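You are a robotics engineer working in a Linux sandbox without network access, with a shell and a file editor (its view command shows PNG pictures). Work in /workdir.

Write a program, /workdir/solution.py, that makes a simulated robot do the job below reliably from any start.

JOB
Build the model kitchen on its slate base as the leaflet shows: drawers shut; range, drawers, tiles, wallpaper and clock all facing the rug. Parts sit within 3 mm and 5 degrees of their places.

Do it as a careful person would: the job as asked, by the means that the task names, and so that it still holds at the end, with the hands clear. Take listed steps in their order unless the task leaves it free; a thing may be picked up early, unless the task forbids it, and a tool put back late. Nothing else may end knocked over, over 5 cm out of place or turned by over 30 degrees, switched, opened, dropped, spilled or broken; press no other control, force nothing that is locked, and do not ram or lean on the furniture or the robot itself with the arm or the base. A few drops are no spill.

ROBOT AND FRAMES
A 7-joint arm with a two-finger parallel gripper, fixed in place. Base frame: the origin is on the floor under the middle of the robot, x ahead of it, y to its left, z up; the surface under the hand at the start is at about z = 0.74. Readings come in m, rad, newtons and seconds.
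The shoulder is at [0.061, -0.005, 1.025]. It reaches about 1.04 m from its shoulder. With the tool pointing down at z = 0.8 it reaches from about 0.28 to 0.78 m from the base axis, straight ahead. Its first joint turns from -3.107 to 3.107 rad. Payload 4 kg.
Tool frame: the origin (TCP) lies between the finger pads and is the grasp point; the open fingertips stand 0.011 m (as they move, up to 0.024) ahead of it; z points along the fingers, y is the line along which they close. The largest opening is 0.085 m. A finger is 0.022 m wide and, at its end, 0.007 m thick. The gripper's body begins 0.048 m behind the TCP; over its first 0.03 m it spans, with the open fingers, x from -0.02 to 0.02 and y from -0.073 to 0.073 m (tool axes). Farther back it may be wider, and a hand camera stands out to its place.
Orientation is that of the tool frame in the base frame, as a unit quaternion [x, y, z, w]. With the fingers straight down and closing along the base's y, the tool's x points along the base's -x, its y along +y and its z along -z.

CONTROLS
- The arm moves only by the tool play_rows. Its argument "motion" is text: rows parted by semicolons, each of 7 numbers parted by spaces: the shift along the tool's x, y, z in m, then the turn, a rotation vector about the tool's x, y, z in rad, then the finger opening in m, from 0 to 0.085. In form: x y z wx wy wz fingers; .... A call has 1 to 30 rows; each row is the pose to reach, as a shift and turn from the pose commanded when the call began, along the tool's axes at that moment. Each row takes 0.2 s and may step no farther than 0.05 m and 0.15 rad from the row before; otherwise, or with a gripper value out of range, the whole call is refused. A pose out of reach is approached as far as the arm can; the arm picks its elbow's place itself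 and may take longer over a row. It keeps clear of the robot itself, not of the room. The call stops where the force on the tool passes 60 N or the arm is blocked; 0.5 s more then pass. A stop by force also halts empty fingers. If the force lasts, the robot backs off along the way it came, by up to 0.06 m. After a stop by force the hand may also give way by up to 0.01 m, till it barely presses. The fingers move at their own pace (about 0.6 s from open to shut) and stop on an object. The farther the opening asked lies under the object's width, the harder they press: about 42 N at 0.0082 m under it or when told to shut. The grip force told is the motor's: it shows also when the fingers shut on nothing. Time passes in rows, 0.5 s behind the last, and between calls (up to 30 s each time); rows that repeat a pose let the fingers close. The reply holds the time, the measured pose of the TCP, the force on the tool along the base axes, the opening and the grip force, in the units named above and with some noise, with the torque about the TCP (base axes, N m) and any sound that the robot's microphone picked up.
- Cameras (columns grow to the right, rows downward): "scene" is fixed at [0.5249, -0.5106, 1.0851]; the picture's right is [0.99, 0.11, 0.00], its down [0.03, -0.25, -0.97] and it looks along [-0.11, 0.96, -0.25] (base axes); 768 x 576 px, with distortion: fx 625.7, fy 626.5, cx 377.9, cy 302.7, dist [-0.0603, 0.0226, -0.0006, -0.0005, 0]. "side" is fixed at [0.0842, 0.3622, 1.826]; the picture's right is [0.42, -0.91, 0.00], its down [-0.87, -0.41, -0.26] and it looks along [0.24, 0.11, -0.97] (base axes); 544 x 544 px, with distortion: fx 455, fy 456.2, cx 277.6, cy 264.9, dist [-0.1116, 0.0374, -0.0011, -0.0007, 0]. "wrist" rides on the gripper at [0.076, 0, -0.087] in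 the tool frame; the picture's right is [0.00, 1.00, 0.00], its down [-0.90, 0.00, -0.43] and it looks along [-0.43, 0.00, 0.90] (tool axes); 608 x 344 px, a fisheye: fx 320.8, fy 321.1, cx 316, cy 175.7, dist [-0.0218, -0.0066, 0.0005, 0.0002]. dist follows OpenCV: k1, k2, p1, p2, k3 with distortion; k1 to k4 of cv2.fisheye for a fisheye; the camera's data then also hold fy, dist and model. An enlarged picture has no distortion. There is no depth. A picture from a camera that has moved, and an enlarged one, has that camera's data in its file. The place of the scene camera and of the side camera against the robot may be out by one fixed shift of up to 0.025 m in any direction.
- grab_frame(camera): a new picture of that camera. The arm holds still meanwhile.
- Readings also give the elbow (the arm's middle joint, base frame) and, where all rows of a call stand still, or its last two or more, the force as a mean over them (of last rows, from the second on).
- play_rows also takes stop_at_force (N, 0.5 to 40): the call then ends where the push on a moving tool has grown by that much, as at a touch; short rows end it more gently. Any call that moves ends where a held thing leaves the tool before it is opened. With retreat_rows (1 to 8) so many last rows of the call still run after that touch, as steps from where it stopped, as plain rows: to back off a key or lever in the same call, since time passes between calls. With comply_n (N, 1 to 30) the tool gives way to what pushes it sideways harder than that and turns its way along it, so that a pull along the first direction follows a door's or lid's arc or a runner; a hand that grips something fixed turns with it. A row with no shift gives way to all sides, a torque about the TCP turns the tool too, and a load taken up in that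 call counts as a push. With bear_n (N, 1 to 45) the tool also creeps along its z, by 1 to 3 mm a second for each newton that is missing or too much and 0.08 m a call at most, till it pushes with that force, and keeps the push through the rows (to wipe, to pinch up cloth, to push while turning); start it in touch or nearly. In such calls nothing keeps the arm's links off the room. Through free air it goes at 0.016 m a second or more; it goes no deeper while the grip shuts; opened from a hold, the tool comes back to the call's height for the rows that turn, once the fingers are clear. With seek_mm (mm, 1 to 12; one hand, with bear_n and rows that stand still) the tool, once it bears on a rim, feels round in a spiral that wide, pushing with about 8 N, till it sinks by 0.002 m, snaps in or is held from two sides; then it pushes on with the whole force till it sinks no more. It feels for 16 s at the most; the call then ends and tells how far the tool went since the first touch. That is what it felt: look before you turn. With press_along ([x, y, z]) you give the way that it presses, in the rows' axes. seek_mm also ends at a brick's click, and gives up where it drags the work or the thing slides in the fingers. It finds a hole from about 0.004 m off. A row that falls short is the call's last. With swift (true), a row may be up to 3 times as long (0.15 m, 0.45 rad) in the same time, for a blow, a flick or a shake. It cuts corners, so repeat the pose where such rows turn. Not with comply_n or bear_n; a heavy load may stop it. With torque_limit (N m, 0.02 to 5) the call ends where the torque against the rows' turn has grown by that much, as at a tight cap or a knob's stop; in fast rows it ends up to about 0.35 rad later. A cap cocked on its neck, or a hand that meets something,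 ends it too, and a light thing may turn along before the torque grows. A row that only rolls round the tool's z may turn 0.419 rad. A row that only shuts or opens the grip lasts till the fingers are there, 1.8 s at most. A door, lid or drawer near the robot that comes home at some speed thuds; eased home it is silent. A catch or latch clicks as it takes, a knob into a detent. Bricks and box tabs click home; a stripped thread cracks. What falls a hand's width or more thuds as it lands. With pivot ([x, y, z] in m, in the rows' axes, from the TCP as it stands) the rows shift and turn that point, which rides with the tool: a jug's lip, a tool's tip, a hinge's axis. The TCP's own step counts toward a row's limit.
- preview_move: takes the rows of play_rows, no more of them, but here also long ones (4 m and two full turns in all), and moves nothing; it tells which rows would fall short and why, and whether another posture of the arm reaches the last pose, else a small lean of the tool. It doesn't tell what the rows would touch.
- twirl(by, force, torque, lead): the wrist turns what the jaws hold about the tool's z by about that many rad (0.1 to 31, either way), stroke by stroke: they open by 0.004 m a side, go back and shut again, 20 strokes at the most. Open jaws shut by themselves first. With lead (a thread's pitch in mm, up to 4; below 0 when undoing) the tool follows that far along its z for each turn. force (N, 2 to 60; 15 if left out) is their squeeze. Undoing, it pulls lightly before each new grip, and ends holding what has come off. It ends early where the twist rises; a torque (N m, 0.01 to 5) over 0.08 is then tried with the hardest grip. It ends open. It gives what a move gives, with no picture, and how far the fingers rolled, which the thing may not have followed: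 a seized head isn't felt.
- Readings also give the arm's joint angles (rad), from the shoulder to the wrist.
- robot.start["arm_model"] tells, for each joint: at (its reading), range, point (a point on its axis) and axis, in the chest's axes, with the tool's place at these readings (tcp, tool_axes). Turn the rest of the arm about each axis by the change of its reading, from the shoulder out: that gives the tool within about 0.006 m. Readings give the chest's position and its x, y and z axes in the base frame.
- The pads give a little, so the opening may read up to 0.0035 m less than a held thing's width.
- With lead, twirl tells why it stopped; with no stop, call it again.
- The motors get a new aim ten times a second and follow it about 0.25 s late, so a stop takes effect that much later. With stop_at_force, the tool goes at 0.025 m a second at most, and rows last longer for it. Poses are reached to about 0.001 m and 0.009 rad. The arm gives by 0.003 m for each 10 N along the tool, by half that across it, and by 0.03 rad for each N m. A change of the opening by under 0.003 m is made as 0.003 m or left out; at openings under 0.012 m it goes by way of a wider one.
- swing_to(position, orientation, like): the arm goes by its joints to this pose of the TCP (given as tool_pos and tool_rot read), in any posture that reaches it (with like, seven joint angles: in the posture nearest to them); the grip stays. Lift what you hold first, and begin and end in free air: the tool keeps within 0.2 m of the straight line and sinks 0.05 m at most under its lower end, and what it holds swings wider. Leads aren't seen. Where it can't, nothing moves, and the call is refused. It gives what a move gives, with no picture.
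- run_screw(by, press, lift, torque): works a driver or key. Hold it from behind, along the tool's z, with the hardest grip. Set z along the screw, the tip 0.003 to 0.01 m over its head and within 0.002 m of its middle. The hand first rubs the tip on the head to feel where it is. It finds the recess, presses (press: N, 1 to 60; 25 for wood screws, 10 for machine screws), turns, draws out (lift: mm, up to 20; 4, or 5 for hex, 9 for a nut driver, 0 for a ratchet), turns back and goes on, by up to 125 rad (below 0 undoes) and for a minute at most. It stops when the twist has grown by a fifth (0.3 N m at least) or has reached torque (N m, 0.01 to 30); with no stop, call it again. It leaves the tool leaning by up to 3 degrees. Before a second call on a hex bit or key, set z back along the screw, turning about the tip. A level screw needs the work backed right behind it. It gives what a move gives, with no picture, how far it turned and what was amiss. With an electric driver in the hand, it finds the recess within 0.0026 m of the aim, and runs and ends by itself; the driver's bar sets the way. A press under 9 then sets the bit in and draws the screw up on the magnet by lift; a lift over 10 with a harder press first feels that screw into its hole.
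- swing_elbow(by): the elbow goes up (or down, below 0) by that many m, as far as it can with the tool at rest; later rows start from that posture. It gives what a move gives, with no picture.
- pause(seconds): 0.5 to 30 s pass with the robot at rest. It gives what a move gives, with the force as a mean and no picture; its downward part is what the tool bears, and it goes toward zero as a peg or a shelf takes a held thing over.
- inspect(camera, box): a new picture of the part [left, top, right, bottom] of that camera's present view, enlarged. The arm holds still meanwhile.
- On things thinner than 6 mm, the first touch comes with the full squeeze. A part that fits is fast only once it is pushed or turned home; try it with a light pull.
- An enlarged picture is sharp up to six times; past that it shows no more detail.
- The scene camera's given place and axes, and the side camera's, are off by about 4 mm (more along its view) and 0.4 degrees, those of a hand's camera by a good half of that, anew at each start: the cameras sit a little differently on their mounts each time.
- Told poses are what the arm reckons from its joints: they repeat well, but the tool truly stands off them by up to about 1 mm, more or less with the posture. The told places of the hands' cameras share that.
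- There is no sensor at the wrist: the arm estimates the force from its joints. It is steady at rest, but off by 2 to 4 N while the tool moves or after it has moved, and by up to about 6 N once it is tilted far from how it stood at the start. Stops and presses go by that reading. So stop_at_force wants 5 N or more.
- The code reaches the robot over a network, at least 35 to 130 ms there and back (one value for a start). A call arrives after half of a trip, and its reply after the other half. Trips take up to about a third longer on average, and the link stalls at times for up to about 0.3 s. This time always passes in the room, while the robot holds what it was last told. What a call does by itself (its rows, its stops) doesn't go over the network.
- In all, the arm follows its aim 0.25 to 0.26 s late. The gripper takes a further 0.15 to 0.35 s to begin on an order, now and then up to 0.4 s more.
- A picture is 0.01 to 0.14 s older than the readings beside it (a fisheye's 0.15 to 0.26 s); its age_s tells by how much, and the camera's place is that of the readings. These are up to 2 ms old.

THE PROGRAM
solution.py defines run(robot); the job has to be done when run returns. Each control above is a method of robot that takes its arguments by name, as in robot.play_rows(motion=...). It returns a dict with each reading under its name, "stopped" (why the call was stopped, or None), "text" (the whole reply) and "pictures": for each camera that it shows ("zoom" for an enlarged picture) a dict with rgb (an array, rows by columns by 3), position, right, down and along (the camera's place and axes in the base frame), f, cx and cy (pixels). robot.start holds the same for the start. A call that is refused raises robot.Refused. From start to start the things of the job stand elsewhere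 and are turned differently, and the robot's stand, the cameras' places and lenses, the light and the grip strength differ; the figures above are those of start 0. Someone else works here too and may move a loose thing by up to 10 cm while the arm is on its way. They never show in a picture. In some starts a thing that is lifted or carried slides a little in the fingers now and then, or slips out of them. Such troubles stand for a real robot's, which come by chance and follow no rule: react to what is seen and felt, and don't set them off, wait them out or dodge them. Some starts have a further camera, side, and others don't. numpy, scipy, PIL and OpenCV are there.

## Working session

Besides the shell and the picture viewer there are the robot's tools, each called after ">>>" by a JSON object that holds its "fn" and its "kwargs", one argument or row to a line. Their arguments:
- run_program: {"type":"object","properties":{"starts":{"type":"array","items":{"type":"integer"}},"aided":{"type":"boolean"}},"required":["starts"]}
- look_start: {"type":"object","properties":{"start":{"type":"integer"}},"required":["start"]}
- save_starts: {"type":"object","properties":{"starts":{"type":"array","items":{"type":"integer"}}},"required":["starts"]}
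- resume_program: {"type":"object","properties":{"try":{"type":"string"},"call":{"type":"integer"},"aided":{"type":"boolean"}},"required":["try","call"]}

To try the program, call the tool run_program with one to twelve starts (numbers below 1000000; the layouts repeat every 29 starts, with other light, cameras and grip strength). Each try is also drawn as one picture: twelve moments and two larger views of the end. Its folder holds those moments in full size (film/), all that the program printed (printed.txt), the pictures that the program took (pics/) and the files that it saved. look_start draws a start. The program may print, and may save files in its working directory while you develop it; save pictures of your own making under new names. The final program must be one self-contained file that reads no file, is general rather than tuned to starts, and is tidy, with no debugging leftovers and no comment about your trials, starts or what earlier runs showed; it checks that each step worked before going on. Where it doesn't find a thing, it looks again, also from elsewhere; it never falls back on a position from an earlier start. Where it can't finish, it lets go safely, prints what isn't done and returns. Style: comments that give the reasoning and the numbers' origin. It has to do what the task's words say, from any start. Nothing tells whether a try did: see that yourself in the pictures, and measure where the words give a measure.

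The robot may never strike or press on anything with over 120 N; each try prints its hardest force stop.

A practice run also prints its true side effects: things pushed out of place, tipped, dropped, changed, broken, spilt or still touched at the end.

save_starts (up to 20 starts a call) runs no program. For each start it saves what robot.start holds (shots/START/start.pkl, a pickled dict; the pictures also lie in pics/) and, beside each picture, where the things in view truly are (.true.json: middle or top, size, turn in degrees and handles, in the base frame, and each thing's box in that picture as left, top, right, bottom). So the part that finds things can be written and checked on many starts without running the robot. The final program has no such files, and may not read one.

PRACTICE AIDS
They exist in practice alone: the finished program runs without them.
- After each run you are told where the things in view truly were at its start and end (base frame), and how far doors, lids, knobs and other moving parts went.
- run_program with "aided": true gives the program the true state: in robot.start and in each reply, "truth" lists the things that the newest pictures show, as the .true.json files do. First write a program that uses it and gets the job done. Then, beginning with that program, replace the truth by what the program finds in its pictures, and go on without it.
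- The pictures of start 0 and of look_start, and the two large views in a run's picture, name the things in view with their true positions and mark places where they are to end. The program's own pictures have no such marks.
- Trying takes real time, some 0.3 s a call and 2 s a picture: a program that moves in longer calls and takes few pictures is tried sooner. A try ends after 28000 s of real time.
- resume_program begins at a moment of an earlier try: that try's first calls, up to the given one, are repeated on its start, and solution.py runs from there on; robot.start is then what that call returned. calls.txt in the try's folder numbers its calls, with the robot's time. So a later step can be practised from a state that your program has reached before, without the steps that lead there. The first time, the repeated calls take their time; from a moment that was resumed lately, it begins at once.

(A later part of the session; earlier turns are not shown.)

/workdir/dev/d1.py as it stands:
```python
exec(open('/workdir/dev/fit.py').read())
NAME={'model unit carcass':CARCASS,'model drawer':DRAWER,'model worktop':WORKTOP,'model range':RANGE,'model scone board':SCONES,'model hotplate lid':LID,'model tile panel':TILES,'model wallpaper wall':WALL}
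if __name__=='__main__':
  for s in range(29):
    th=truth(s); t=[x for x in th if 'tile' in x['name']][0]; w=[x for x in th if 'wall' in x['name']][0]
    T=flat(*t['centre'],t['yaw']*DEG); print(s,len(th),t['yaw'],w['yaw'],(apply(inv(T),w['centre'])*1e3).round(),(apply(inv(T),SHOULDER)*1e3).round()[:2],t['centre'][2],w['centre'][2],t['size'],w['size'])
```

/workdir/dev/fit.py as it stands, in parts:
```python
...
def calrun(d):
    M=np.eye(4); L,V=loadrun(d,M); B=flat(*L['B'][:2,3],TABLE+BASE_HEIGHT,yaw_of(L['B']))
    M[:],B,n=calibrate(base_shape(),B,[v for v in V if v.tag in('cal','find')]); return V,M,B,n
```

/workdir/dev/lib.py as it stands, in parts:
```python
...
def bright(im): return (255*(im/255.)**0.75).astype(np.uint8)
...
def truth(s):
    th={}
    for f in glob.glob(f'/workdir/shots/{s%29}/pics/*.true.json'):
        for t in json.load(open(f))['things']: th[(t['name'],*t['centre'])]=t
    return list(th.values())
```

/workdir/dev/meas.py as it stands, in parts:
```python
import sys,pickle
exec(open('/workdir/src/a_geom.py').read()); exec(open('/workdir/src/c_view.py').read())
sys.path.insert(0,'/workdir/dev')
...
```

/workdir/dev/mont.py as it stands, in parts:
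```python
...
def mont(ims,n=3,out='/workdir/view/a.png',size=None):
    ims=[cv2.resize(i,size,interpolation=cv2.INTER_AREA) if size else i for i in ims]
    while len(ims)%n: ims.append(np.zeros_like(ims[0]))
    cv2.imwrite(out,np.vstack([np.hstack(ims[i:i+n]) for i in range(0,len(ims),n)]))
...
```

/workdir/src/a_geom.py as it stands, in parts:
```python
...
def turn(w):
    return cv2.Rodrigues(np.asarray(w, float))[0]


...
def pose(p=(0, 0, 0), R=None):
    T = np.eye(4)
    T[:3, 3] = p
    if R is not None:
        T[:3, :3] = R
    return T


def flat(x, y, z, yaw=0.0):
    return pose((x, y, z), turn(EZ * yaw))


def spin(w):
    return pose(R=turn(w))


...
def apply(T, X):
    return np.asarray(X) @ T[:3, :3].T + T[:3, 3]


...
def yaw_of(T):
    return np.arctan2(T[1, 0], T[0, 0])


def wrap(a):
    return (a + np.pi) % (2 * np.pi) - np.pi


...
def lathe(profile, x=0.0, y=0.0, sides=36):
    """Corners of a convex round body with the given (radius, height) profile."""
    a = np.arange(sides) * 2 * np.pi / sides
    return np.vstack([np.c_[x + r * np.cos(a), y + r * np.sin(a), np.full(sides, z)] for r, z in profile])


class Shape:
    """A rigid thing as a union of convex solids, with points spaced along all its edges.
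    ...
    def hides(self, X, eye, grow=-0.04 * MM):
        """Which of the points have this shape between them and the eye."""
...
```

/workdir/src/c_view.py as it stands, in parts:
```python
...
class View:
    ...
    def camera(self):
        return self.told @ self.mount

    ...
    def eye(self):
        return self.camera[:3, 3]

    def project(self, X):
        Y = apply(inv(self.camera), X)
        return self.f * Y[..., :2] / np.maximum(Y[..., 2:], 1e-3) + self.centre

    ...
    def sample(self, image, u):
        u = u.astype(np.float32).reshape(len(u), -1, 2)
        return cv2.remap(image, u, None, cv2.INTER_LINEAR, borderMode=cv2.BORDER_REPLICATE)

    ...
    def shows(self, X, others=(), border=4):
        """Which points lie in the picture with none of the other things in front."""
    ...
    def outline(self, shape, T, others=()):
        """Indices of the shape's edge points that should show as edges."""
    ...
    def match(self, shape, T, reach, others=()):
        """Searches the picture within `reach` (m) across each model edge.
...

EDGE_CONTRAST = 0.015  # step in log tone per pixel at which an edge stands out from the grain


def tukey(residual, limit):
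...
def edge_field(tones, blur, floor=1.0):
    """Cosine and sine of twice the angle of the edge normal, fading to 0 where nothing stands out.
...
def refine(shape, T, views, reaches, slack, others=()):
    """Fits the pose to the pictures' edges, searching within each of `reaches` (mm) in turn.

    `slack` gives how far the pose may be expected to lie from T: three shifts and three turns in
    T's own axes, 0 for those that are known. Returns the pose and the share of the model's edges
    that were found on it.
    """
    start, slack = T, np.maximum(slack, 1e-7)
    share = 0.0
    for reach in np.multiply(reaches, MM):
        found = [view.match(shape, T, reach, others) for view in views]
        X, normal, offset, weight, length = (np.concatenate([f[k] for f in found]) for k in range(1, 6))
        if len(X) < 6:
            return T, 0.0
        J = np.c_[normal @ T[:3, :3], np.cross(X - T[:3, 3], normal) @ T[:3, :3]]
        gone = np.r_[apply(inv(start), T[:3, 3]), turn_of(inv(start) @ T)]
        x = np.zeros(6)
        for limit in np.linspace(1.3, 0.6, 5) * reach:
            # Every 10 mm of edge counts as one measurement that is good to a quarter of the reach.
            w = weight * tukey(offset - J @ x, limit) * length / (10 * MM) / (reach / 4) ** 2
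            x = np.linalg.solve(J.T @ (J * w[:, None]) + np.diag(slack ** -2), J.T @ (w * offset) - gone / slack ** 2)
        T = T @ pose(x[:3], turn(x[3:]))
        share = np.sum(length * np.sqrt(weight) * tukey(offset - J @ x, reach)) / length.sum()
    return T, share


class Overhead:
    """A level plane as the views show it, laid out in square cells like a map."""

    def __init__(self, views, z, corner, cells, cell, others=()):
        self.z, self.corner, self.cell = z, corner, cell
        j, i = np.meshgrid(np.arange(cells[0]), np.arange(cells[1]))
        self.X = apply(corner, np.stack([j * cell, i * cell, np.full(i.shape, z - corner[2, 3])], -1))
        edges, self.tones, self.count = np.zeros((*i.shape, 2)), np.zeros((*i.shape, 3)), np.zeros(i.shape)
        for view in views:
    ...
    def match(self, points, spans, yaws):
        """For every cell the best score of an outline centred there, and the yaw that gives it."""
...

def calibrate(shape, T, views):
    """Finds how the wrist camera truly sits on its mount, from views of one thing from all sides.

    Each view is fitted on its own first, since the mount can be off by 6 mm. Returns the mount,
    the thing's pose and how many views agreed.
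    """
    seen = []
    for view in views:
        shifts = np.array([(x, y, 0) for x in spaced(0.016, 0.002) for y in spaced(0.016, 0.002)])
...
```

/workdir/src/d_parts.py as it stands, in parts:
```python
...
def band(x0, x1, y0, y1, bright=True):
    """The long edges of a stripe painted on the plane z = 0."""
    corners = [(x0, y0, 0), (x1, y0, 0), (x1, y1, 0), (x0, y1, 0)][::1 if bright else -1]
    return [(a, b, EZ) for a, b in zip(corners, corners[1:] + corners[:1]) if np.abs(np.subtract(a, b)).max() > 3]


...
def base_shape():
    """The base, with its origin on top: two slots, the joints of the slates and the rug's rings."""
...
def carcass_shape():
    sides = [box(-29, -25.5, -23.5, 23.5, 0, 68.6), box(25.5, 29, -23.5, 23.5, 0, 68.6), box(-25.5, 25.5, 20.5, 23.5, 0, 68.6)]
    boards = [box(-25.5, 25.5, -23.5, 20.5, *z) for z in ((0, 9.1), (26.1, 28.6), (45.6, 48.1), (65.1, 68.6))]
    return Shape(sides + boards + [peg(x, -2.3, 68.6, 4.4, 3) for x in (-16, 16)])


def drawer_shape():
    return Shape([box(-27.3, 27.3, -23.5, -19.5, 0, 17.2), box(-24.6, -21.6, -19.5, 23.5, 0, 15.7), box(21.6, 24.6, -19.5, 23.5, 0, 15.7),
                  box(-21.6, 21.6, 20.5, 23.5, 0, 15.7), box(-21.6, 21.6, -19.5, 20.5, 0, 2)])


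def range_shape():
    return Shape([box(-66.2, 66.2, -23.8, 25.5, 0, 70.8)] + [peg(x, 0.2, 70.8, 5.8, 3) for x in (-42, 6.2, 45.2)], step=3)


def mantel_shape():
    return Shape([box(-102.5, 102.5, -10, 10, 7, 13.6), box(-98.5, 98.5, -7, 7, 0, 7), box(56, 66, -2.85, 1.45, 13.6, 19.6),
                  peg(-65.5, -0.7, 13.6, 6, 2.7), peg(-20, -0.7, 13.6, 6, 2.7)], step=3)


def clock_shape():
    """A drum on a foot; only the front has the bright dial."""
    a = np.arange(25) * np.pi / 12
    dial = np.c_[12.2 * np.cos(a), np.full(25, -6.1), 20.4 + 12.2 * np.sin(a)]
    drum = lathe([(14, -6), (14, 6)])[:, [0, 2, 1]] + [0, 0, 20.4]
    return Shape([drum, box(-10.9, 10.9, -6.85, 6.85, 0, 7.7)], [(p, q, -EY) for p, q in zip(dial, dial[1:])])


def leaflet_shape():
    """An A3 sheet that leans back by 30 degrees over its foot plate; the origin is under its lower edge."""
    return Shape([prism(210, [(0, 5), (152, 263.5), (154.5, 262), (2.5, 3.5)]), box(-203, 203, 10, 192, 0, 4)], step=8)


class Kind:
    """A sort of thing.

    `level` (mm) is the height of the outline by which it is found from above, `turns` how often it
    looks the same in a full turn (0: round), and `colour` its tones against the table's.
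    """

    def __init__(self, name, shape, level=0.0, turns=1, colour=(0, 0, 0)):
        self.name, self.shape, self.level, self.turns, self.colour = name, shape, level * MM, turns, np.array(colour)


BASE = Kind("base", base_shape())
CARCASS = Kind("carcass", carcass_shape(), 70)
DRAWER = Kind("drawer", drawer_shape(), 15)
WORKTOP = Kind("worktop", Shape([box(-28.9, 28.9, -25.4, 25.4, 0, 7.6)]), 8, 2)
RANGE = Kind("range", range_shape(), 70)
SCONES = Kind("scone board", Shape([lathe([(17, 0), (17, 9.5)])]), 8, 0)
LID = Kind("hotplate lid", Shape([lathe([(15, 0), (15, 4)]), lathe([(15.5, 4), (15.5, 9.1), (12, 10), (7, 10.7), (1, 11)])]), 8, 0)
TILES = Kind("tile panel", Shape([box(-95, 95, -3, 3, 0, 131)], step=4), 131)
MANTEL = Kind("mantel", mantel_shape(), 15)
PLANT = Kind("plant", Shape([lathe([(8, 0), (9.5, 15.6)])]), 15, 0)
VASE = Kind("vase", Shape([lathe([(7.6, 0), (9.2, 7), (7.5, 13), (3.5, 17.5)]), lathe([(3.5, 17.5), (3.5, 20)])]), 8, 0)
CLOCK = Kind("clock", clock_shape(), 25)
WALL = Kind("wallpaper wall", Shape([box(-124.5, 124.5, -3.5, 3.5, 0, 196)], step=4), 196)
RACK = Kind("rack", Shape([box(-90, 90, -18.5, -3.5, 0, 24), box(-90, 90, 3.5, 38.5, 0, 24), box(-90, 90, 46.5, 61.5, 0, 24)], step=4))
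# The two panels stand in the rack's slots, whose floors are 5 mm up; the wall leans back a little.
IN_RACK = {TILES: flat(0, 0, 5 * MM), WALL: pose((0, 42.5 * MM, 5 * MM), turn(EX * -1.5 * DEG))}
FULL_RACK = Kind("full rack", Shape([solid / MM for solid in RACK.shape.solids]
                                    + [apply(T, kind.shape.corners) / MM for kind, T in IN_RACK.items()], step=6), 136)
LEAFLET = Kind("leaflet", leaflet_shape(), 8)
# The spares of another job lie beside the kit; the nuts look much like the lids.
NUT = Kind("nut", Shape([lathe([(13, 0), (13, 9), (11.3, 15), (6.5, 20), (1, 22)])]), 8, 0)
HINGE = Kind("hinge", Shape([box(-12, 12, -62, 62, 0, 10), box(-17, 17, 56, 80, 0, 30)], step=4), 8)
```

```bash
cd /workdir; python3 - <<'E'
s=open('src/c_view.py').read()
a=s.index('class Overhead:'); b=s.index('def calibrate(')
s=s[:a]+'''class Chart:
    """A stretch of the table as the views show it, laid out in square cells like a map.

    An edge is sharp only in the layer at its own height; in the others the views disagree on it.
    """

    def __init__(self, views, corner, size, others=(), cell=1.5 * MM):
        self.views, self.corner, self.cell, self.layers = views, corner, cell, {}
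        j, i = np.meshgrid(*(np.arange(fft.next_fast_len(int(s / cell))) for s in size))
        self.X = apply(pose((*corner[:2, 3], TABLE), corner[:3, :3]), np.stack([j, i, 0 * i], -1) * cell)
        self.masks = [view.uncovered(others) for view in views]
        self.table_tones = np.median(np.vstack([tones[mask] for tones, mask in self.flattened(0)]), 0)

    def flattened(self, height):
        """Each view's tones in the plane at that height over the table, and where it sees that plane."""
        corners = self.X[(0, 0, 1), (0, 1, 0)] + EZ * height
        for view, uncovered in zip(self.views, self.masks):
            origin, along, across = apply(inv(view.camera), corners)
            K = np.array([[view.f, 0, view.centre[0]], [0, view.f, view.centre[1]], [0, 0, 1]])
            H = K @ np.c_[along - origin, across - origin, origin]
            shrink = np.clip(self.cell * view.f / abs(view.eye[2] - TABLE - height), 1, 8)
            tones, mask = (cv2.warpPerspective(image, H, self.X.shape[1::-1], flags=cv2.INTER_LINEAR | cv2.WARP_INVERSE_MAP)
                           for image in (cv2.GaussianBlur(view.tones, (0, 0), 0.3 * shrink), uncovered))
            yield tones, (mask > 0.99) & ((self.X + EZ * height - view.eye) @ view.camera[:3, 2] > 0)

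    def layer(self, height):
        """The spectrum of the edge directions at that height."""
        if height not in self.layers:
            edges, count = np.zeros((*self.X.shape[:2], 2), np.float32), np.zeros(self.X.shape[:2])
            for tones, mask in self.flattened(height):
                x, y, w, h = cv2.boundingRect(mask.astype(np.uint8))
                if w * h:
                    part = slice(y, y + h), slice(x, x + w)
                    edges[part] += edge_field(tones[part], 1.0, 1.6) * mask[part][..., None]
                    count += mask
            self.layers[height] = fft.fft2(((edges @ [1, 1j]) / np.maximum(count, 1)).astype(np.complex64))
        return self.layers[height]

    def candidates(self, shape, rest, sweep, count):
        """The best places for a shape that rests on the table like that, turned by up to `sweep`."""
        p, span, up = apply(rest, shape.p), shape.span @ rest[:3, :3].T, rest[2, :3]
        i = ((shape.n1 @ up > 0.01) != (shape.n2 @ up > 0.01)) | (shape.bright.any(1) & (shape.n1 @ up > 0.3))
        i &= ~shape.hides(shape.p, 10 * up) & (np.hypot(span[:, 0], span[:, 1]) > 0.1 * MM)
        p, span, level = p[i, :2] @ [1, 1j] / self.cell, span[i, :2] @ [1, 1j], np.round(p[i, 2] / LAYER)
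        levels = [k for k in np.unique(level) if np.abs(span[level == k]).sum() > 0.12 * np.abs(span).sum()] or [np.median(level)]
        weights = -span ** 2 / np.abs(span) / np.abs(span[np.isin(level, levels)]).sum()  # the normal's angle, doubled
        best, best_yaw = np.full(self.X.shape[:2], -1.0), np.zeros(self.X.shape[:2])
        for yaw in np.arange(0, sweep + 1e-9, np.clip(1.4 / np.abs(p).max(), 1.5 * DEG, 10 * DEG)):
            spun, spectrum = np.exp(1j * (yaw - yaw_of(self.corner))), 0
            for k in levels:
                template, at = np.zeros(best.shape, np.complex64), np.round(p[level == k] * spun)
                np.add.at(template, (at.imag.astype(int) % len(best), at.real.astype(int) % best.shape[1]), weights[level == k] * spun ** 2)
                spectrum = spectrum + self.layer(k * LAYER) * fft.fft2(template).conj()
            score = fft.ifft2(spectrum).real
            best_yaw[score > best] = yaw
            best = np.maximum(best, score)
        apart_cells = 2 * int(15 * MM / self.cell) + 1
        i, j = np.nonzero(best == cv2.dilate(best, np.ones((apart_cells, apart_cells))))
        order = np.argsort(-best[i, j])[:count]
        return [(best[k], flat(*self.X[k], best_yaw[k])) for k in zip(i[order], j[order])]


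'''+s[b:]
s=s.replace('''stands out from the grain
''','''stands out from the grain
LAYER = 4 * MM  # between a chart's layers; half of it shifts an edge by 1 mm in a slanting view
''')
s=s.replace('''        found = [view.match(shape, T, reach, others) for view in views]
''','''        found = [view.match(shape, T, reach, others) for view in views]
        if sum(len(f[0]) for f in found) < 6:
            return T, 0.0
''').replace('''        if len(X) < 6:
            return T, 0.0
''','')
open('src/c_view.py','w').write(s)
s=open('src/d_parts.py').read()
a=s.index('def leaflet_shape')
s=s[:a]+'''def leaflet_shape():
    """An A3 sheet with a printed frame, leaning back over its foot plate; the origin is under its lower edge."""
    sheet = pose((0, 0, 5), turn(EX * 59.6 * DEG))
    frame = band(-201.5, -200.5, 9, 250, False) + band(200.5, 201.5, 9, 250, False) + band(-201, 201, 8.5, 9.5, False)
    return Shape([apply(sheet, box(-210, 210, 0, 299, -3, 0)), box(-203, 203, 10, 192, 0, 4)],
                 [(*apply(sheet, (a, b)), sheet[:3, 2]) for a, b, _ in frame], 8)


class Kind:
    """A sort of thing: its shape, its tones against the table's, and how often it looks the same in a turn."""

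    def __init__(self, name, shape, colour=(0, 0, 0), turns=1):
        self.name, self.shape, self.colour, self.turns = name, shape, np.array(colour), turns
        self.upright = flat(0, 0, -shape.lo[2])


ROUND = 0
BASE = Kind("base", base_shape(), (-0.3, 0, -0.05))
CARCASS = Kind("carcass", carcass_shape(), (-0.14, 0.28, 0.31))
DRAWER = Kind("drawer", drawer_shape(), (-0.22, 0.15, 0.11))
WORKTOP = Kind("worktop", Shape([box(-28.9, 28.9, -25.4, 25.4, 0, 7.6)]), (-0.67, -0.03, -0.09), 2)
RANGE = Kind("range", range_shape(), (-0.66, -0.08, -0.1))
SCONES = Kind("scone board", Shape([lathe([(17, 0), (17, 9.5)])]), (-0.3, 0.29, 0.26), ROUND)
LID = Kind("hotplate lid", Shape([lathe([(15, 0), (15, 4)]), lathe([(15.5, 4), (15.5, 9.1), (12, 10), (7, 10.7), (1, 11)])]),
           (0, 0.02, 0.04), ROUND)
TILES = Kind("tile panel", Shape([box(-95, 95, -3, 3, 0, 131)], step=4))
MANTEL = Kind("mantel", mantel_shape(), (-0.12, 0.22, 0.3))
PLANT = Kind("plant", Shape([lathe([(8, 0), (9.5, 15.6)])]), (-0.7, -0.1, 0.06), ROUND)
VASE = Kind("vase", Shape([lathe([(7.6, 0), (9.2, 7), (7.5, 13), (3.5, 17.5)]), lathe([(3.5, 17.5), (3.5, 20)])]),
            (-0.35, -0.6, -0.23), ROUND)
CLOCK = Kind("clock", clock_shape(), (-0.14, 0.23, 0.38))
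WALL = Kind("wallpaper wall", Shape([box(-124.5, 124.5, -3.5, 3.5, 0, 196)], step=4))
RACK = Kind("rack", Shape([box(-90, 90, -18.5, -3.5, 0, 24), box(-90, 90, 3.5, 38.5, 0, 24), box(-90, 90, 46.5, 61.5, 0, 24)], step=4))
# The two panels stand in the rack's slots, whose floors are 5 mm up; the wall leans back a little.
IN_RACK = {TILES: flat(0, 0, 5 * MM), WALL: pose((0, 42.5 * MM, 5 * MM), turn(EX * -1.5 * DEG))}
FULL_RACK = Kind("full rack", Shape([solid / MM for solid in RACK.shape.solids]
                                    + [apply(T, kind.shape.corners) / MM for kind, T in IN_RACK.items()], step=6), (-0.2, 0, 0))
LEAFLET = Kind("leaflet", leaflet_shape(), (0.1, -0.02, -0.05))
# The spares of another job lie beside the kit; the nuts look much like the lids.
NUT = Kind("nut", Shape([lathe([(13.5, 0), (13.5, 8), (11.7, 14), (6.7, 19), (1, 21)])]), (0.05, 0.02, 0.03), ROUND)
HINGE = Kind("hinge", Shape([box(-12, 12, -62, 62, 0, 10), box(-17, 17, 56, 80, 0, 30)], step=4), (-0.65, -0.29, -0.08))
'''
open('src/d_parts.py','w').write(s)
E
cat > src/f_find.py <<'E'


# ---------------------------------------------------------------- telling things in pictures

def best_views(shape, T, views, others, count):
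    X = apply(T, shape.p[::1 + len(shape.p) // 40])
    worth = np.array([view.shows(X, others).mean() ** 2 * view.f / np.linalg.norm(view.eye - X.mean(0)) for view in views])
    return [views[k] for k in np.argsort(-worth)[:count] if worth[k] > 0.1 * worth.max()]


def tones_of(shape, T, views, others):
    """The median tones within the shape's outline."""
    random = np.random.default_rng(0)
    X = apply(T, shape.middle + 0.75 * np.sqrt(random.random((60, 1))) * (random.choice(shape.p, 60) - shape.middle))
    seen = [(view, X[view.shows(X, others)]) for view in views]
    tones = [view.sample(view.tones, view.project(Y))[:, 0] for view, Y in seen if len(Y)]
    return np.median(np.vstack(tones), 0) if tones else np.zeros(3)


def level_slack(T, shift, yaw):
    """Slack (see refine) of a thing that stays on a level surface, on whichever side it rests."""
    up = np.abs(T[2, :3])
    return np.r_[shift * np.sqrt(np.maximum(1 - up ** 2, 0)), yaw * up]


def sightings(kind, chart, others, count, rest=None):
    """Likely poses of that kind of thing on the chart, each with a grade from 0 to about 0.9."""
    shape, rest = kind.shape, kind.upright if rest is None else rest
    spins = kind.turns != ROUND or abs(rest[2, 2]) < 0.9
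    width, depth, _ = np.ptp(apply(rest, shape.corners), axis=0)
    # From above a thing is easily taken the wrong way round, a nearly square one also sideways.
    ways = np.arange(0, 2 * np.pi, np.pi / 2 if abs(width - depth) < 0.15 * width else np.pi) if spins and kind.turns != 2 else [0]
    found = []
    for score, place in chart.candidates(shape, rest, 2 * np.pi / max(kind.turns, 1) * spins, count):
        views = best_views(shape, place @ rest, chart.views, others, 3 if shape.radius < 0.1 else 6)
        poses = [place @ spin(EZ * way) @ rest for way in ways]
        T, share = max((refine(shape, T, views, (4, 3, 2, 1.5, 1.2), level_slack(T, 5 * MM, 0.15 * spins), others) for T in poses),
                       key=lambda fit: fit[1])
        # Sunlight changes the brightness a lot, the hue only a little.
        off = tones_of(shape, T, views, others) - chart.table_tones - kind.colour
        found.append(((score + share) / 2 - 0.6 * max(np.hypot(*off[1:]) - 0.08, 0) - 0.1 * max(abs(off[0]) - 0.3, 0), T))
        found[-1] += (score, share, off + kind.colour)  # DEV
    return sorted(found, key=lambda sighting: -sighting[0])
E
cat > dev/d2.py <<'E'
exec(open('/workdir/dev/d1.py').read().split("if __name__")[0])
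for d in sys.argv[1:]:
    V,M,B,n=calrun(d); st=int(d.split('start')[-1]); th=truth(st); V=[v for v in V if v.tag!='cal']
    others=[(BASE.shape,B)]; print(d); t0=time.time()
    for group in (((FULL_RACK,1),(LEAFLET,1)),((RANGE,1),(CARCASS,2),(MANTEL,1),(DRAWER,6),(WORKTOP,2),(HINGE,2),(SCONES,1),(LID,2),(NUT,4),(VASE,1),(PLANT,1),(CLOCK,1))):
      C=Chart(V,B@flat(-.6,-.21,0),(1.14,.62),others)
      for kind,count in group:
        res=sightings(kind,C,others,count+3); out=[]
        for g,T,sc,sh,col in res[:count+1]:
            tr=[x for x in th if np.linalg.norm(np.array(x['centre'][:2])-T[:2,3])<.012]
            lab=(tr[0]['name'][6:8]+(f"{wrap(yaw_of(T)-tr[0]['yaw']*DEG)/DEG:.0f}" if kind.turns==1 else '')) if tr else '%d,%d'%tuple(apply(inv(B),T[:3,3])[:2]*1e3)
            out.append(f"{g*100:.0f} {lab}")
        print(kind.name[:5],'|'.join(out),end=';  ')
        if kind.shape.radius>.035: others+=[(kind.shape,r[1]) for r in res[:count] if r[0]>.45]
    print(f'{time.time()-t0:.1f}s')
E
python3 dev/d2.py runs/015_start{7,16,5,13} 2>&1 | tail -30 & python3 dev/d2.py runs/015_start{10,11,12,23} 2>&1 | tail -30; wait
```

```text
runs/015_start7
full  63 ti-0|47 wa180;  leafl 52 99,201|44 92,394;  range 71 ra0|38 -501,82;  carca 80 un0|75 un-0|-7 521,293;  mante 77 85,139|27 -563,47;  drawe 82 dr0|81 dr-0|81 dr0|80 dr0|79 dr-0|78 dr0|24 -318,-125;  workt 78 wo|72 wo|40 dr;  hinge 51 -541,87|50 -477,91|23 47,153;  scone 85 sc|48 ho;  hotpl 79 ho|78 ho|64 -537,-10;  nut 63 ho|61 -476,-11|59 -476,-70|57 -539,-71|55 -537,-8;  vase 68 85,-128|32 387,15;  plant 76 387,15|49 -537,-8;  clock 59 348,82|38 169,115;  17.6s
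runs/015_start16
full  50 ti0|34 82,192;  leafl 56 224,-187|51 140,-188;  range 66 ra-0|43 -512,50;  carca 78 un-0|75 un0|23 433,194;  mante 75 74,142|33 212,217;  drawe 80 dr-0|75 dr0|33 56,175|31 75,177|30 105,102|25 230,230|24 wo-90;  workt 76 wo|71 wo|43 dr;  hinge 29 92,144|24 36,146|21 494,265;  scone 78 sc|39 -535,-70;  hotpl 68 ho|65 ho|57 -474,-68;  nut 60 -538,-70|59 -538,-11|55 -476,-71|55 -476,-10|48 ho;  vase 26 320,31|6 -479,-12;  plant 72 320,31|41 -473,-68;  clock 58 393,94|17 -44,227;  17.0s
runs/015_start5
full  54 ti0|41 wa-179;  leafl 50 235,-187|48 205,-187;  range 54 ra1|37 -485,90;  carca 70 un-0|70 un-1|19 153,222;  mante 75 8,124|28 204,208;  drawe 76 dr0|75 dr0|66 dr-0|29 87,103|25 227,233|23 wo90|21 wo0;  workt 73 wo|68 wo|41 dr;  hinge 33 -542,101|33 -477,98|17 50,120;  scone 83 sc|44 dr;  hotpl 54 -537,-7|47 dr|46 sc;  nut 55 -542,-10|53 -479,-10|46 dr|42 dr|30 384,194;  vase 72 200,145|32 -537,49;  plant 49 382,192|40 -61,268;  clock 16 -52,220|12 326,393;  18.6s
runs/015_start13
full  59 ti-0|39 wa180;  leafl 49 221,-187|48 193,-187;  range 74 ra-0|40 177,221;  carca 79 un-0|61 un-1|14 83,232;  mante 73 57,142|31 136,217;  drawe 78 dr-0|63 dr-0|26 162,242|25 -22,242|23 wo-180|22 wo179|21 wo89;  workt 73 wo|72 wo|34 dr;  hinge 49 -476,86|22 41,152|8 22,161;  scone 75 sc|41 -536,-8;  hotpl 69 ho|64 ho|58 -538,-68;  nut 62 -538,-70|57 -476,-69|55 -542,-8|51 ho|42 dr;  vase 66 350,163|7 -539,-69;  plant 50 -536,-7|44 -474,-7;  clock 61 189,114|34 382,36;  18.0s
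runs/015_start10
full  65 ti-0|40 wa180;  leafl 45 234,-187|44 203,-187;  range 70 ra-0|43 -514,88;  carca 73 un-179|73 un0|14 229,222;  mante 73 28,144|24 -586,60;  drawe 81 dr0|80 dr-0|79 dr0|78 dr0|77 dr-0|75 dr0|22 wo0;  workt 70 wo|69 wo|46 dr;  hinge 50 -540,89|48 -475,97|28 -563,93;  scone 87 sc|39 -472,-70;  hotpl 67 ho|56 -475,-67|56 -537,-7;  nut 57 -479,-68|57 -538,-10|55 -538,-69|55 -477,-11|38 176,53;  vase 69 232,8|27 173,52;  plant 68 173,52|46 -474,-66;  clock 62 368,74|32 381,-94;  18.4s
runs/015_start11
full  57 ti0|39 6,121;  leafl 48 -129,-187|48 -107,-187;  range 69 ra0|39 -479,70;  carca 13 176,195|13 -477,87|-8 423,258;  mante 77 0,136|44 16,157;  drawe 82 dr-0|81 dr-0|79 dr1|79 dr1|78 dr-0|65 dr-0|32 536,88;  workt 40 dr|40 dr|38 dr;  hinge 51 -476,82|22 -39,139|7 -14,139;  scone 84 sc|40 -539,-68;  hotpl 74 ho|72 ho|63 -477,-10;  nut 62 -476,-10|60 -538,-70|55 -541,-8|55 -479,-71|46 dr;  vase 71 326,105|15 -540,-70;  plant 53 -536,-10|50 -535,-70;  clock 61 381,173|29 306,-91;  17.3s
runs/015_start12
full  63 ti-0|44 wa180;  leafl 47 234,-187|45 193,-187;  range 76 ra-1|32 -505,92;  carca 82 un0|82 un0|18 170,226;  mante 55 -219,290|23 223,215;  drawe 79 dr0|76 dr0|69 dr0|24 245,241|24 wo-90|23 wo0|20 73,231;  workt 81 wo|74 wo|41 dr;  hinge 57 -540,86|50 -476,98|21 -565,94;  scone 36 -535,-8|35 -476,-10;  hotpl 76 ho|70 ho|59 -477,-70;  nut 55 -539,-8|54 -479,-9|53 -479,-72|48 -534,-70|38 dr;  vase 9 -539,-71|7 -538,-11;  plant 66 290,56|46 -474,-69;  clock 17 -586,-73|11 181,213;  18.2s
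runs/015_start23
full  58 ti0|39 wa180;  leafl 45 233,-188|39 -395,400;  range 68 ra-0|44 -534,86;  carca 75 un0|70 un-0|19 151,223;  mante 64 8,130|27 -589,10;  drawe 83 dr0|80 dr-0|79 dr0|78 dr-0|77 dr-0|76 dr-0|30 -68,103;  workt 74 wo|43 dr|41 dr;  hinge 49 -540,99|49 -476,94|30 50,140;  scone 89 sc|41 -538,-68;  hotpl 74 ho|64 ho|59 -536,-67;  nut 59 -541,-70|58 -537,-9|58 -479,-69|46 dr|45 167,80;  vase 67 309,148|23 165,77;  plant 65 164,78|46 -535,-7;  clock 36 312,-123|26 541,100;  18.1s
```

```bash
cd /workdir; python3 - <<'E'
s=open('src/c_view.py').read()
s=s.replace('''self.views, self.corner, self.cell, self.layers = views, corner, cell, {}''','''self.views, self.corner, self.cell, self.layers = views, corner, cell, {}
        self.size = np.array(size)''')
s=s.replace('''    def candidates(self, shape, rest, sweep, count):
        """The best places for a shape that rests on the table like that, turned by up to `sweep`."""''','''    def covers(self, X, beyond=0.0):
        Y = apply(inv(self.corner), X)[..., :2]
        return ((Y > -beyond) & (Y < self.size + beyond)).all()

    def candidates(self, shape, rest, sweep):
        """Scores and places, the best first, of a shape that rests like that, turned by up to `sweep`."""''')
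s=s.replace('''        order = np.argsort(-best[i, j])[:count]
''','''        order = np.argsort(-best[i, j])[:200]
''')
open('src/c_view.py','w').write(s)
s=open('src/f_find.py').read()
s=s.replace('''    for score, place in chart.candidates(shape, rest, 2 * np.pi / max(kind.turns, 1) * spins, count):
        views = best_views(shape, place @ rest, chart.views, others, 3 if shape.radius < 0.1 else 6)
        poses = [place @ spin(EZ * way) @ rest for way in ways]
''','''    for score, place in chart.candidates(shape, rest, 2 * np.pi / max(kind.turns, 1) * spins):
        if len(found) == count or score < 0.25:
            break
        poses = [place @ spin(EZ * way) @ rest for way in ways]
        poses = [T for T in poses if chart.covers(apply(T, shape.corners), 0.03) and not overlaps(shape, T, others)]
        if not poses:
            continue
        views = best_views(shape, poses[0], chart.views, others, 3 if shape.radius < 0.1 else 6)
''').replace('''def sightings(''','''def overlaps(shape, T, others):
    """Whether its outline on the table runs into another thing's."""
    outline = cv2.convexHull(apply(T, shape.corners)[:, :2].astype(np.float32))
    for other, U in others:
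        theirs = cv2.convexHull(apply(U, other.corners[other.corners @ U[2, :3] + U[2, 3] < TABLE + 0.04])[:, :2].astype(np.float32))
        if theirs is not None and cv2.intersectConvexConvex(outline * 1000, theirs * 1000)[0] > 60:
            return True
    return False


def sightings(''')
open('src/f_find.py','w').write(s)
E
python3 dev/d2.py runs/015_start{7,16,5,13} 2>&1 | tail -30 & python3 dev/d2.py runs/015_start{10,11,12,23} 2>&1 | tail -30; wait
```

```text
runs/015_start7
full  63 ti-0|47 wa180;  leafl 52 99,201|44 92,394;  range 71 ra0|38 -501,82;  carca 80 un0|75 un-0|3 363,-179;  mante 77 85,139|27 -563,47;  drawe 82 dr0|81 dr-0|81 dr0|80 dr0|79 dr-0|78 dr0|24 -318,-125;  workt 78 wo|72 wo|37 -554,61;  hinge 51 -541,87|50 -477,91|23 -566,82;  scone 85 sc|48 ho;  hotpl 79 ho|78 ho|64 -537,-10;  nut 63 ho|61 -476,-11|59 -476,-70|57 -539,-71|55 -537,-8;  vase 68 85,-128|32 387,15;  plant 76 387,15|49 -537,-8;  clock 59 348,82|16 168,-102;  16.8s
runs/015_start16
full  50 ti0|34 82,192;  leafl 47 98,206|33 437,28;  range 66 ra-0|43 -512,50;  carca 78 un-0|76 un0|23 433,194;  mante 75 74,142|37 -563,54;  drawe 81 dr0|81 dr-0|80 dr-0|75 dr0|67 dr-0|64 dr0|32 359,-79;  workt 76 wo|72 wo|42 376,-211;  hinge 49 -539,91|48 -474,97|39 -563,89;  scone 78 sc|39 -535,-70;  hotpl 68 ho|65 ho|57 -474,-68;  nut 60 -538,-70|59 -538,-11|55 -476,-71|55 -476,-10|48 ho;  vase 26 320,31|7 -479,-12;  plant 72 320,31|41 -473,-68;  clock 58 393,94|22 373,-84;  15.4s
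runs/015_start5
full  54 ti0|41 wa-179;  leafl 41 357,-187|40 -207,406;  range 54 ra1|38 -485,90;  carca 70 un-0|69 un-1|19 153,222;  mante 75 8,124|28 204,208;  drawe 79 dr-0|77 dr-0|76 dr0|75 dr0|69 dr0|63 dr0|22 wo90;  workt 73 wo|68 wo|38 469,174;  hinge 33 -542,101|33 -477,98|20 110,213;  scone 83 sc|39 303,-39;  hotpl 54 -537,-7|51 -476,-6|46 sc;  nut 55 -542,-10|53 -479,-10|35 sc|30 384,194|23 -540,46;  vase 72 200,145|32 -537,49;  plant 49 382,192|40 -61,268;  clock 15 -52,220|12 326,393;  15.8s
runs/015_start13
full  59 ti-0|39 wa180;  leafl 43 40,211|41 2,211;  range 74 ra-0|40 177,221;  carca 79 un-0|61 un-1|25 83,-107;  mante 73 57,142|31 136,217;  drawe 78 dr-0|78 dr0|75 dr-0|75 dr-0|72 dr0|68 dr0|22 wo-180;  workt 73 wo|72 wo|39 405,-211;  hinge 52 -540,87|49 -476,86|27 -563,90;  scone 75 sc|43 -536,-8;  hotpl 69 ho|64 ho|58 -538,-68;  nut 62 -538,-70|57 -476,-69|55 -542,-8|51 ho|46 404,-96;  vase 66 350,163|23 402,-98;  plant 63 402,-99|50 -536,-7;  clock 61 189,114|25 352,-75;  16.7s
runs/015_start10
full  65 ti-0|40 wa180;  leafl 53 174,204|39 -291,404;  range 70 ra-0|43 -514,88;  carca 73 un-179|73 un0|13 416,-127;  mante 73 28,144|23 -586,60;  drawe 81 dr0|80 dr-0|79 dr0|78 dr0|77 dr-0|75 dr0|22 wo0;  workt 70 wo|69 wo|36 -554,64;  hinge 50 -540,89|48 -475,97|29 -563,93;  scone 87 sc|38 -472,-70;  hotpl 67 ho|56 -475,-67|56 -537,-7;  nut 57 -479,-68|57 -538,-10|55 -538,-69|55 -477,-11|38 176,53;  vase 69 232,8|27 173,52;  plant 68 173,52|46 -474,-66;  clock 62 368,74|22 408,-60;  17.8s
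runs/015_start11
full  57 ti0|37 wa179;  leafl 45 132,173|37 -354,-187;  range 69 ra0|39 -479,70;  carca 78 un0|76 un-0|13 -477,87;  mante 77 0,136|22 -583,8;  drawe 82 dr-0|81 dr-0|79 dr1|79 dr1|78 dr-0|77 dr-0|32 536,88;  workt 72 wo|70 wo|40 526,90;  hinge 54 -539,94|51 -476,82|26 -567,94;  scone 84 sc|40 -539,-68;  hotpl 74 ho|73 ho|61 -477,-10;  nut 62 -476,-10|60 -538,-70|55 -541,-8|54 -479,-71|42 280,-20;  vase 70 326,105|27 277,-25;  plant 71 277,-25|53 -536,-10;  clock 61 381,173|20 175,-87;  15.6s
runs/015_start12
full  63 ti-0|44 wa180;  leafl 52 117,204|38 -209,404;  range 76 ra-1|33 -505,92;  carca 82 un0|82 un0|44 -219,-28;  mante 60 -219,290|27 27,87;  drawe 83 dr0|82 dr0|80 dr0|79 dr0|78 dr-0|76 dr0|26 -126,370;  workt 81 wo|74 wo|41 -554,63;  hinge 57 -540,86|50 -476,98|21 -565,94;  scone 88 sc|36 -535,-8;  hotpl 76 ho|70 ho|59 -477,-70;  nut 55 -539,-8|54 -479,-9|53 -479,-72|48 -534,-70|39 sc;  vase 71 205,-138|9 -539,-71;  plant 66 290,56|44 -536,-11;  clock 59 296,-42|18 380,-97;  15.9s
runs/015_start23
full  58 ti0|39 wa180;  leafl 49 98,204|42 67,205;  range 68 ra-0|44 -534,86;  carca 75 un0|70 un-0|29 dr180;  mante 64 8,130|28 -588,60;  drawe 83 dr0|80 dr-0|79 dr0|78 dr-0|77 dr-0|76 dr-0|24 wo91;  workt 74 wo|55 wo|37 -553,64;  hinge 49 -540,99|49 -476,94|32 -565,94;  scone 89 sc|40 -538,-68;  hotpl 74 ho|64 ho|59 -536,-67;  nut 59 -541,-70|58 -537,-9|58 -479,-69|45 167,80|37 sc;  vase 67 309,148|23 165,77;  plant 65 164,78|46 -535,-7;  clock 60 366,13|25 541,100;  17.4s
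```

```bash
cd /workdir; cat > dev/d3.py <<'E'
exec(open('/workdir/dev/d1.py').read().split("if __name__")[0])
ims=[]
for d,pts in (('runs/015_start5',[(-.335,-.118),(-.16,-.16),(.3,-.035),(.382,.192)]),('runs/015_start16',[(.4,.03),(.39,.06),(.33,.17)])):
    V,M,B,n=calrun(d)
    for x,y in pts:
        X=apply(B,(x,y,-.012)); vs=sorted([v for v in V if v.shows(X[None],border=40)[0]],key=lambda v:np.linalg.norm(v.eye-X))[:2]
        for v in vs:
            u=v.project(X); k=300/(v.f*.14/np.linalg.norm(v.eye-X)); ims.append(cv2.warpAffine(v.rgb[...,::-1],np.array([[k,0,150-k*u[0]],[0,k,150-k*u[1]]]),(300,300),flags=cv2.INTER_CUBIC))
mont(ims,5)
E
python3 dev/d3.py 2>&1 | tail
```

```text
(no output)
```

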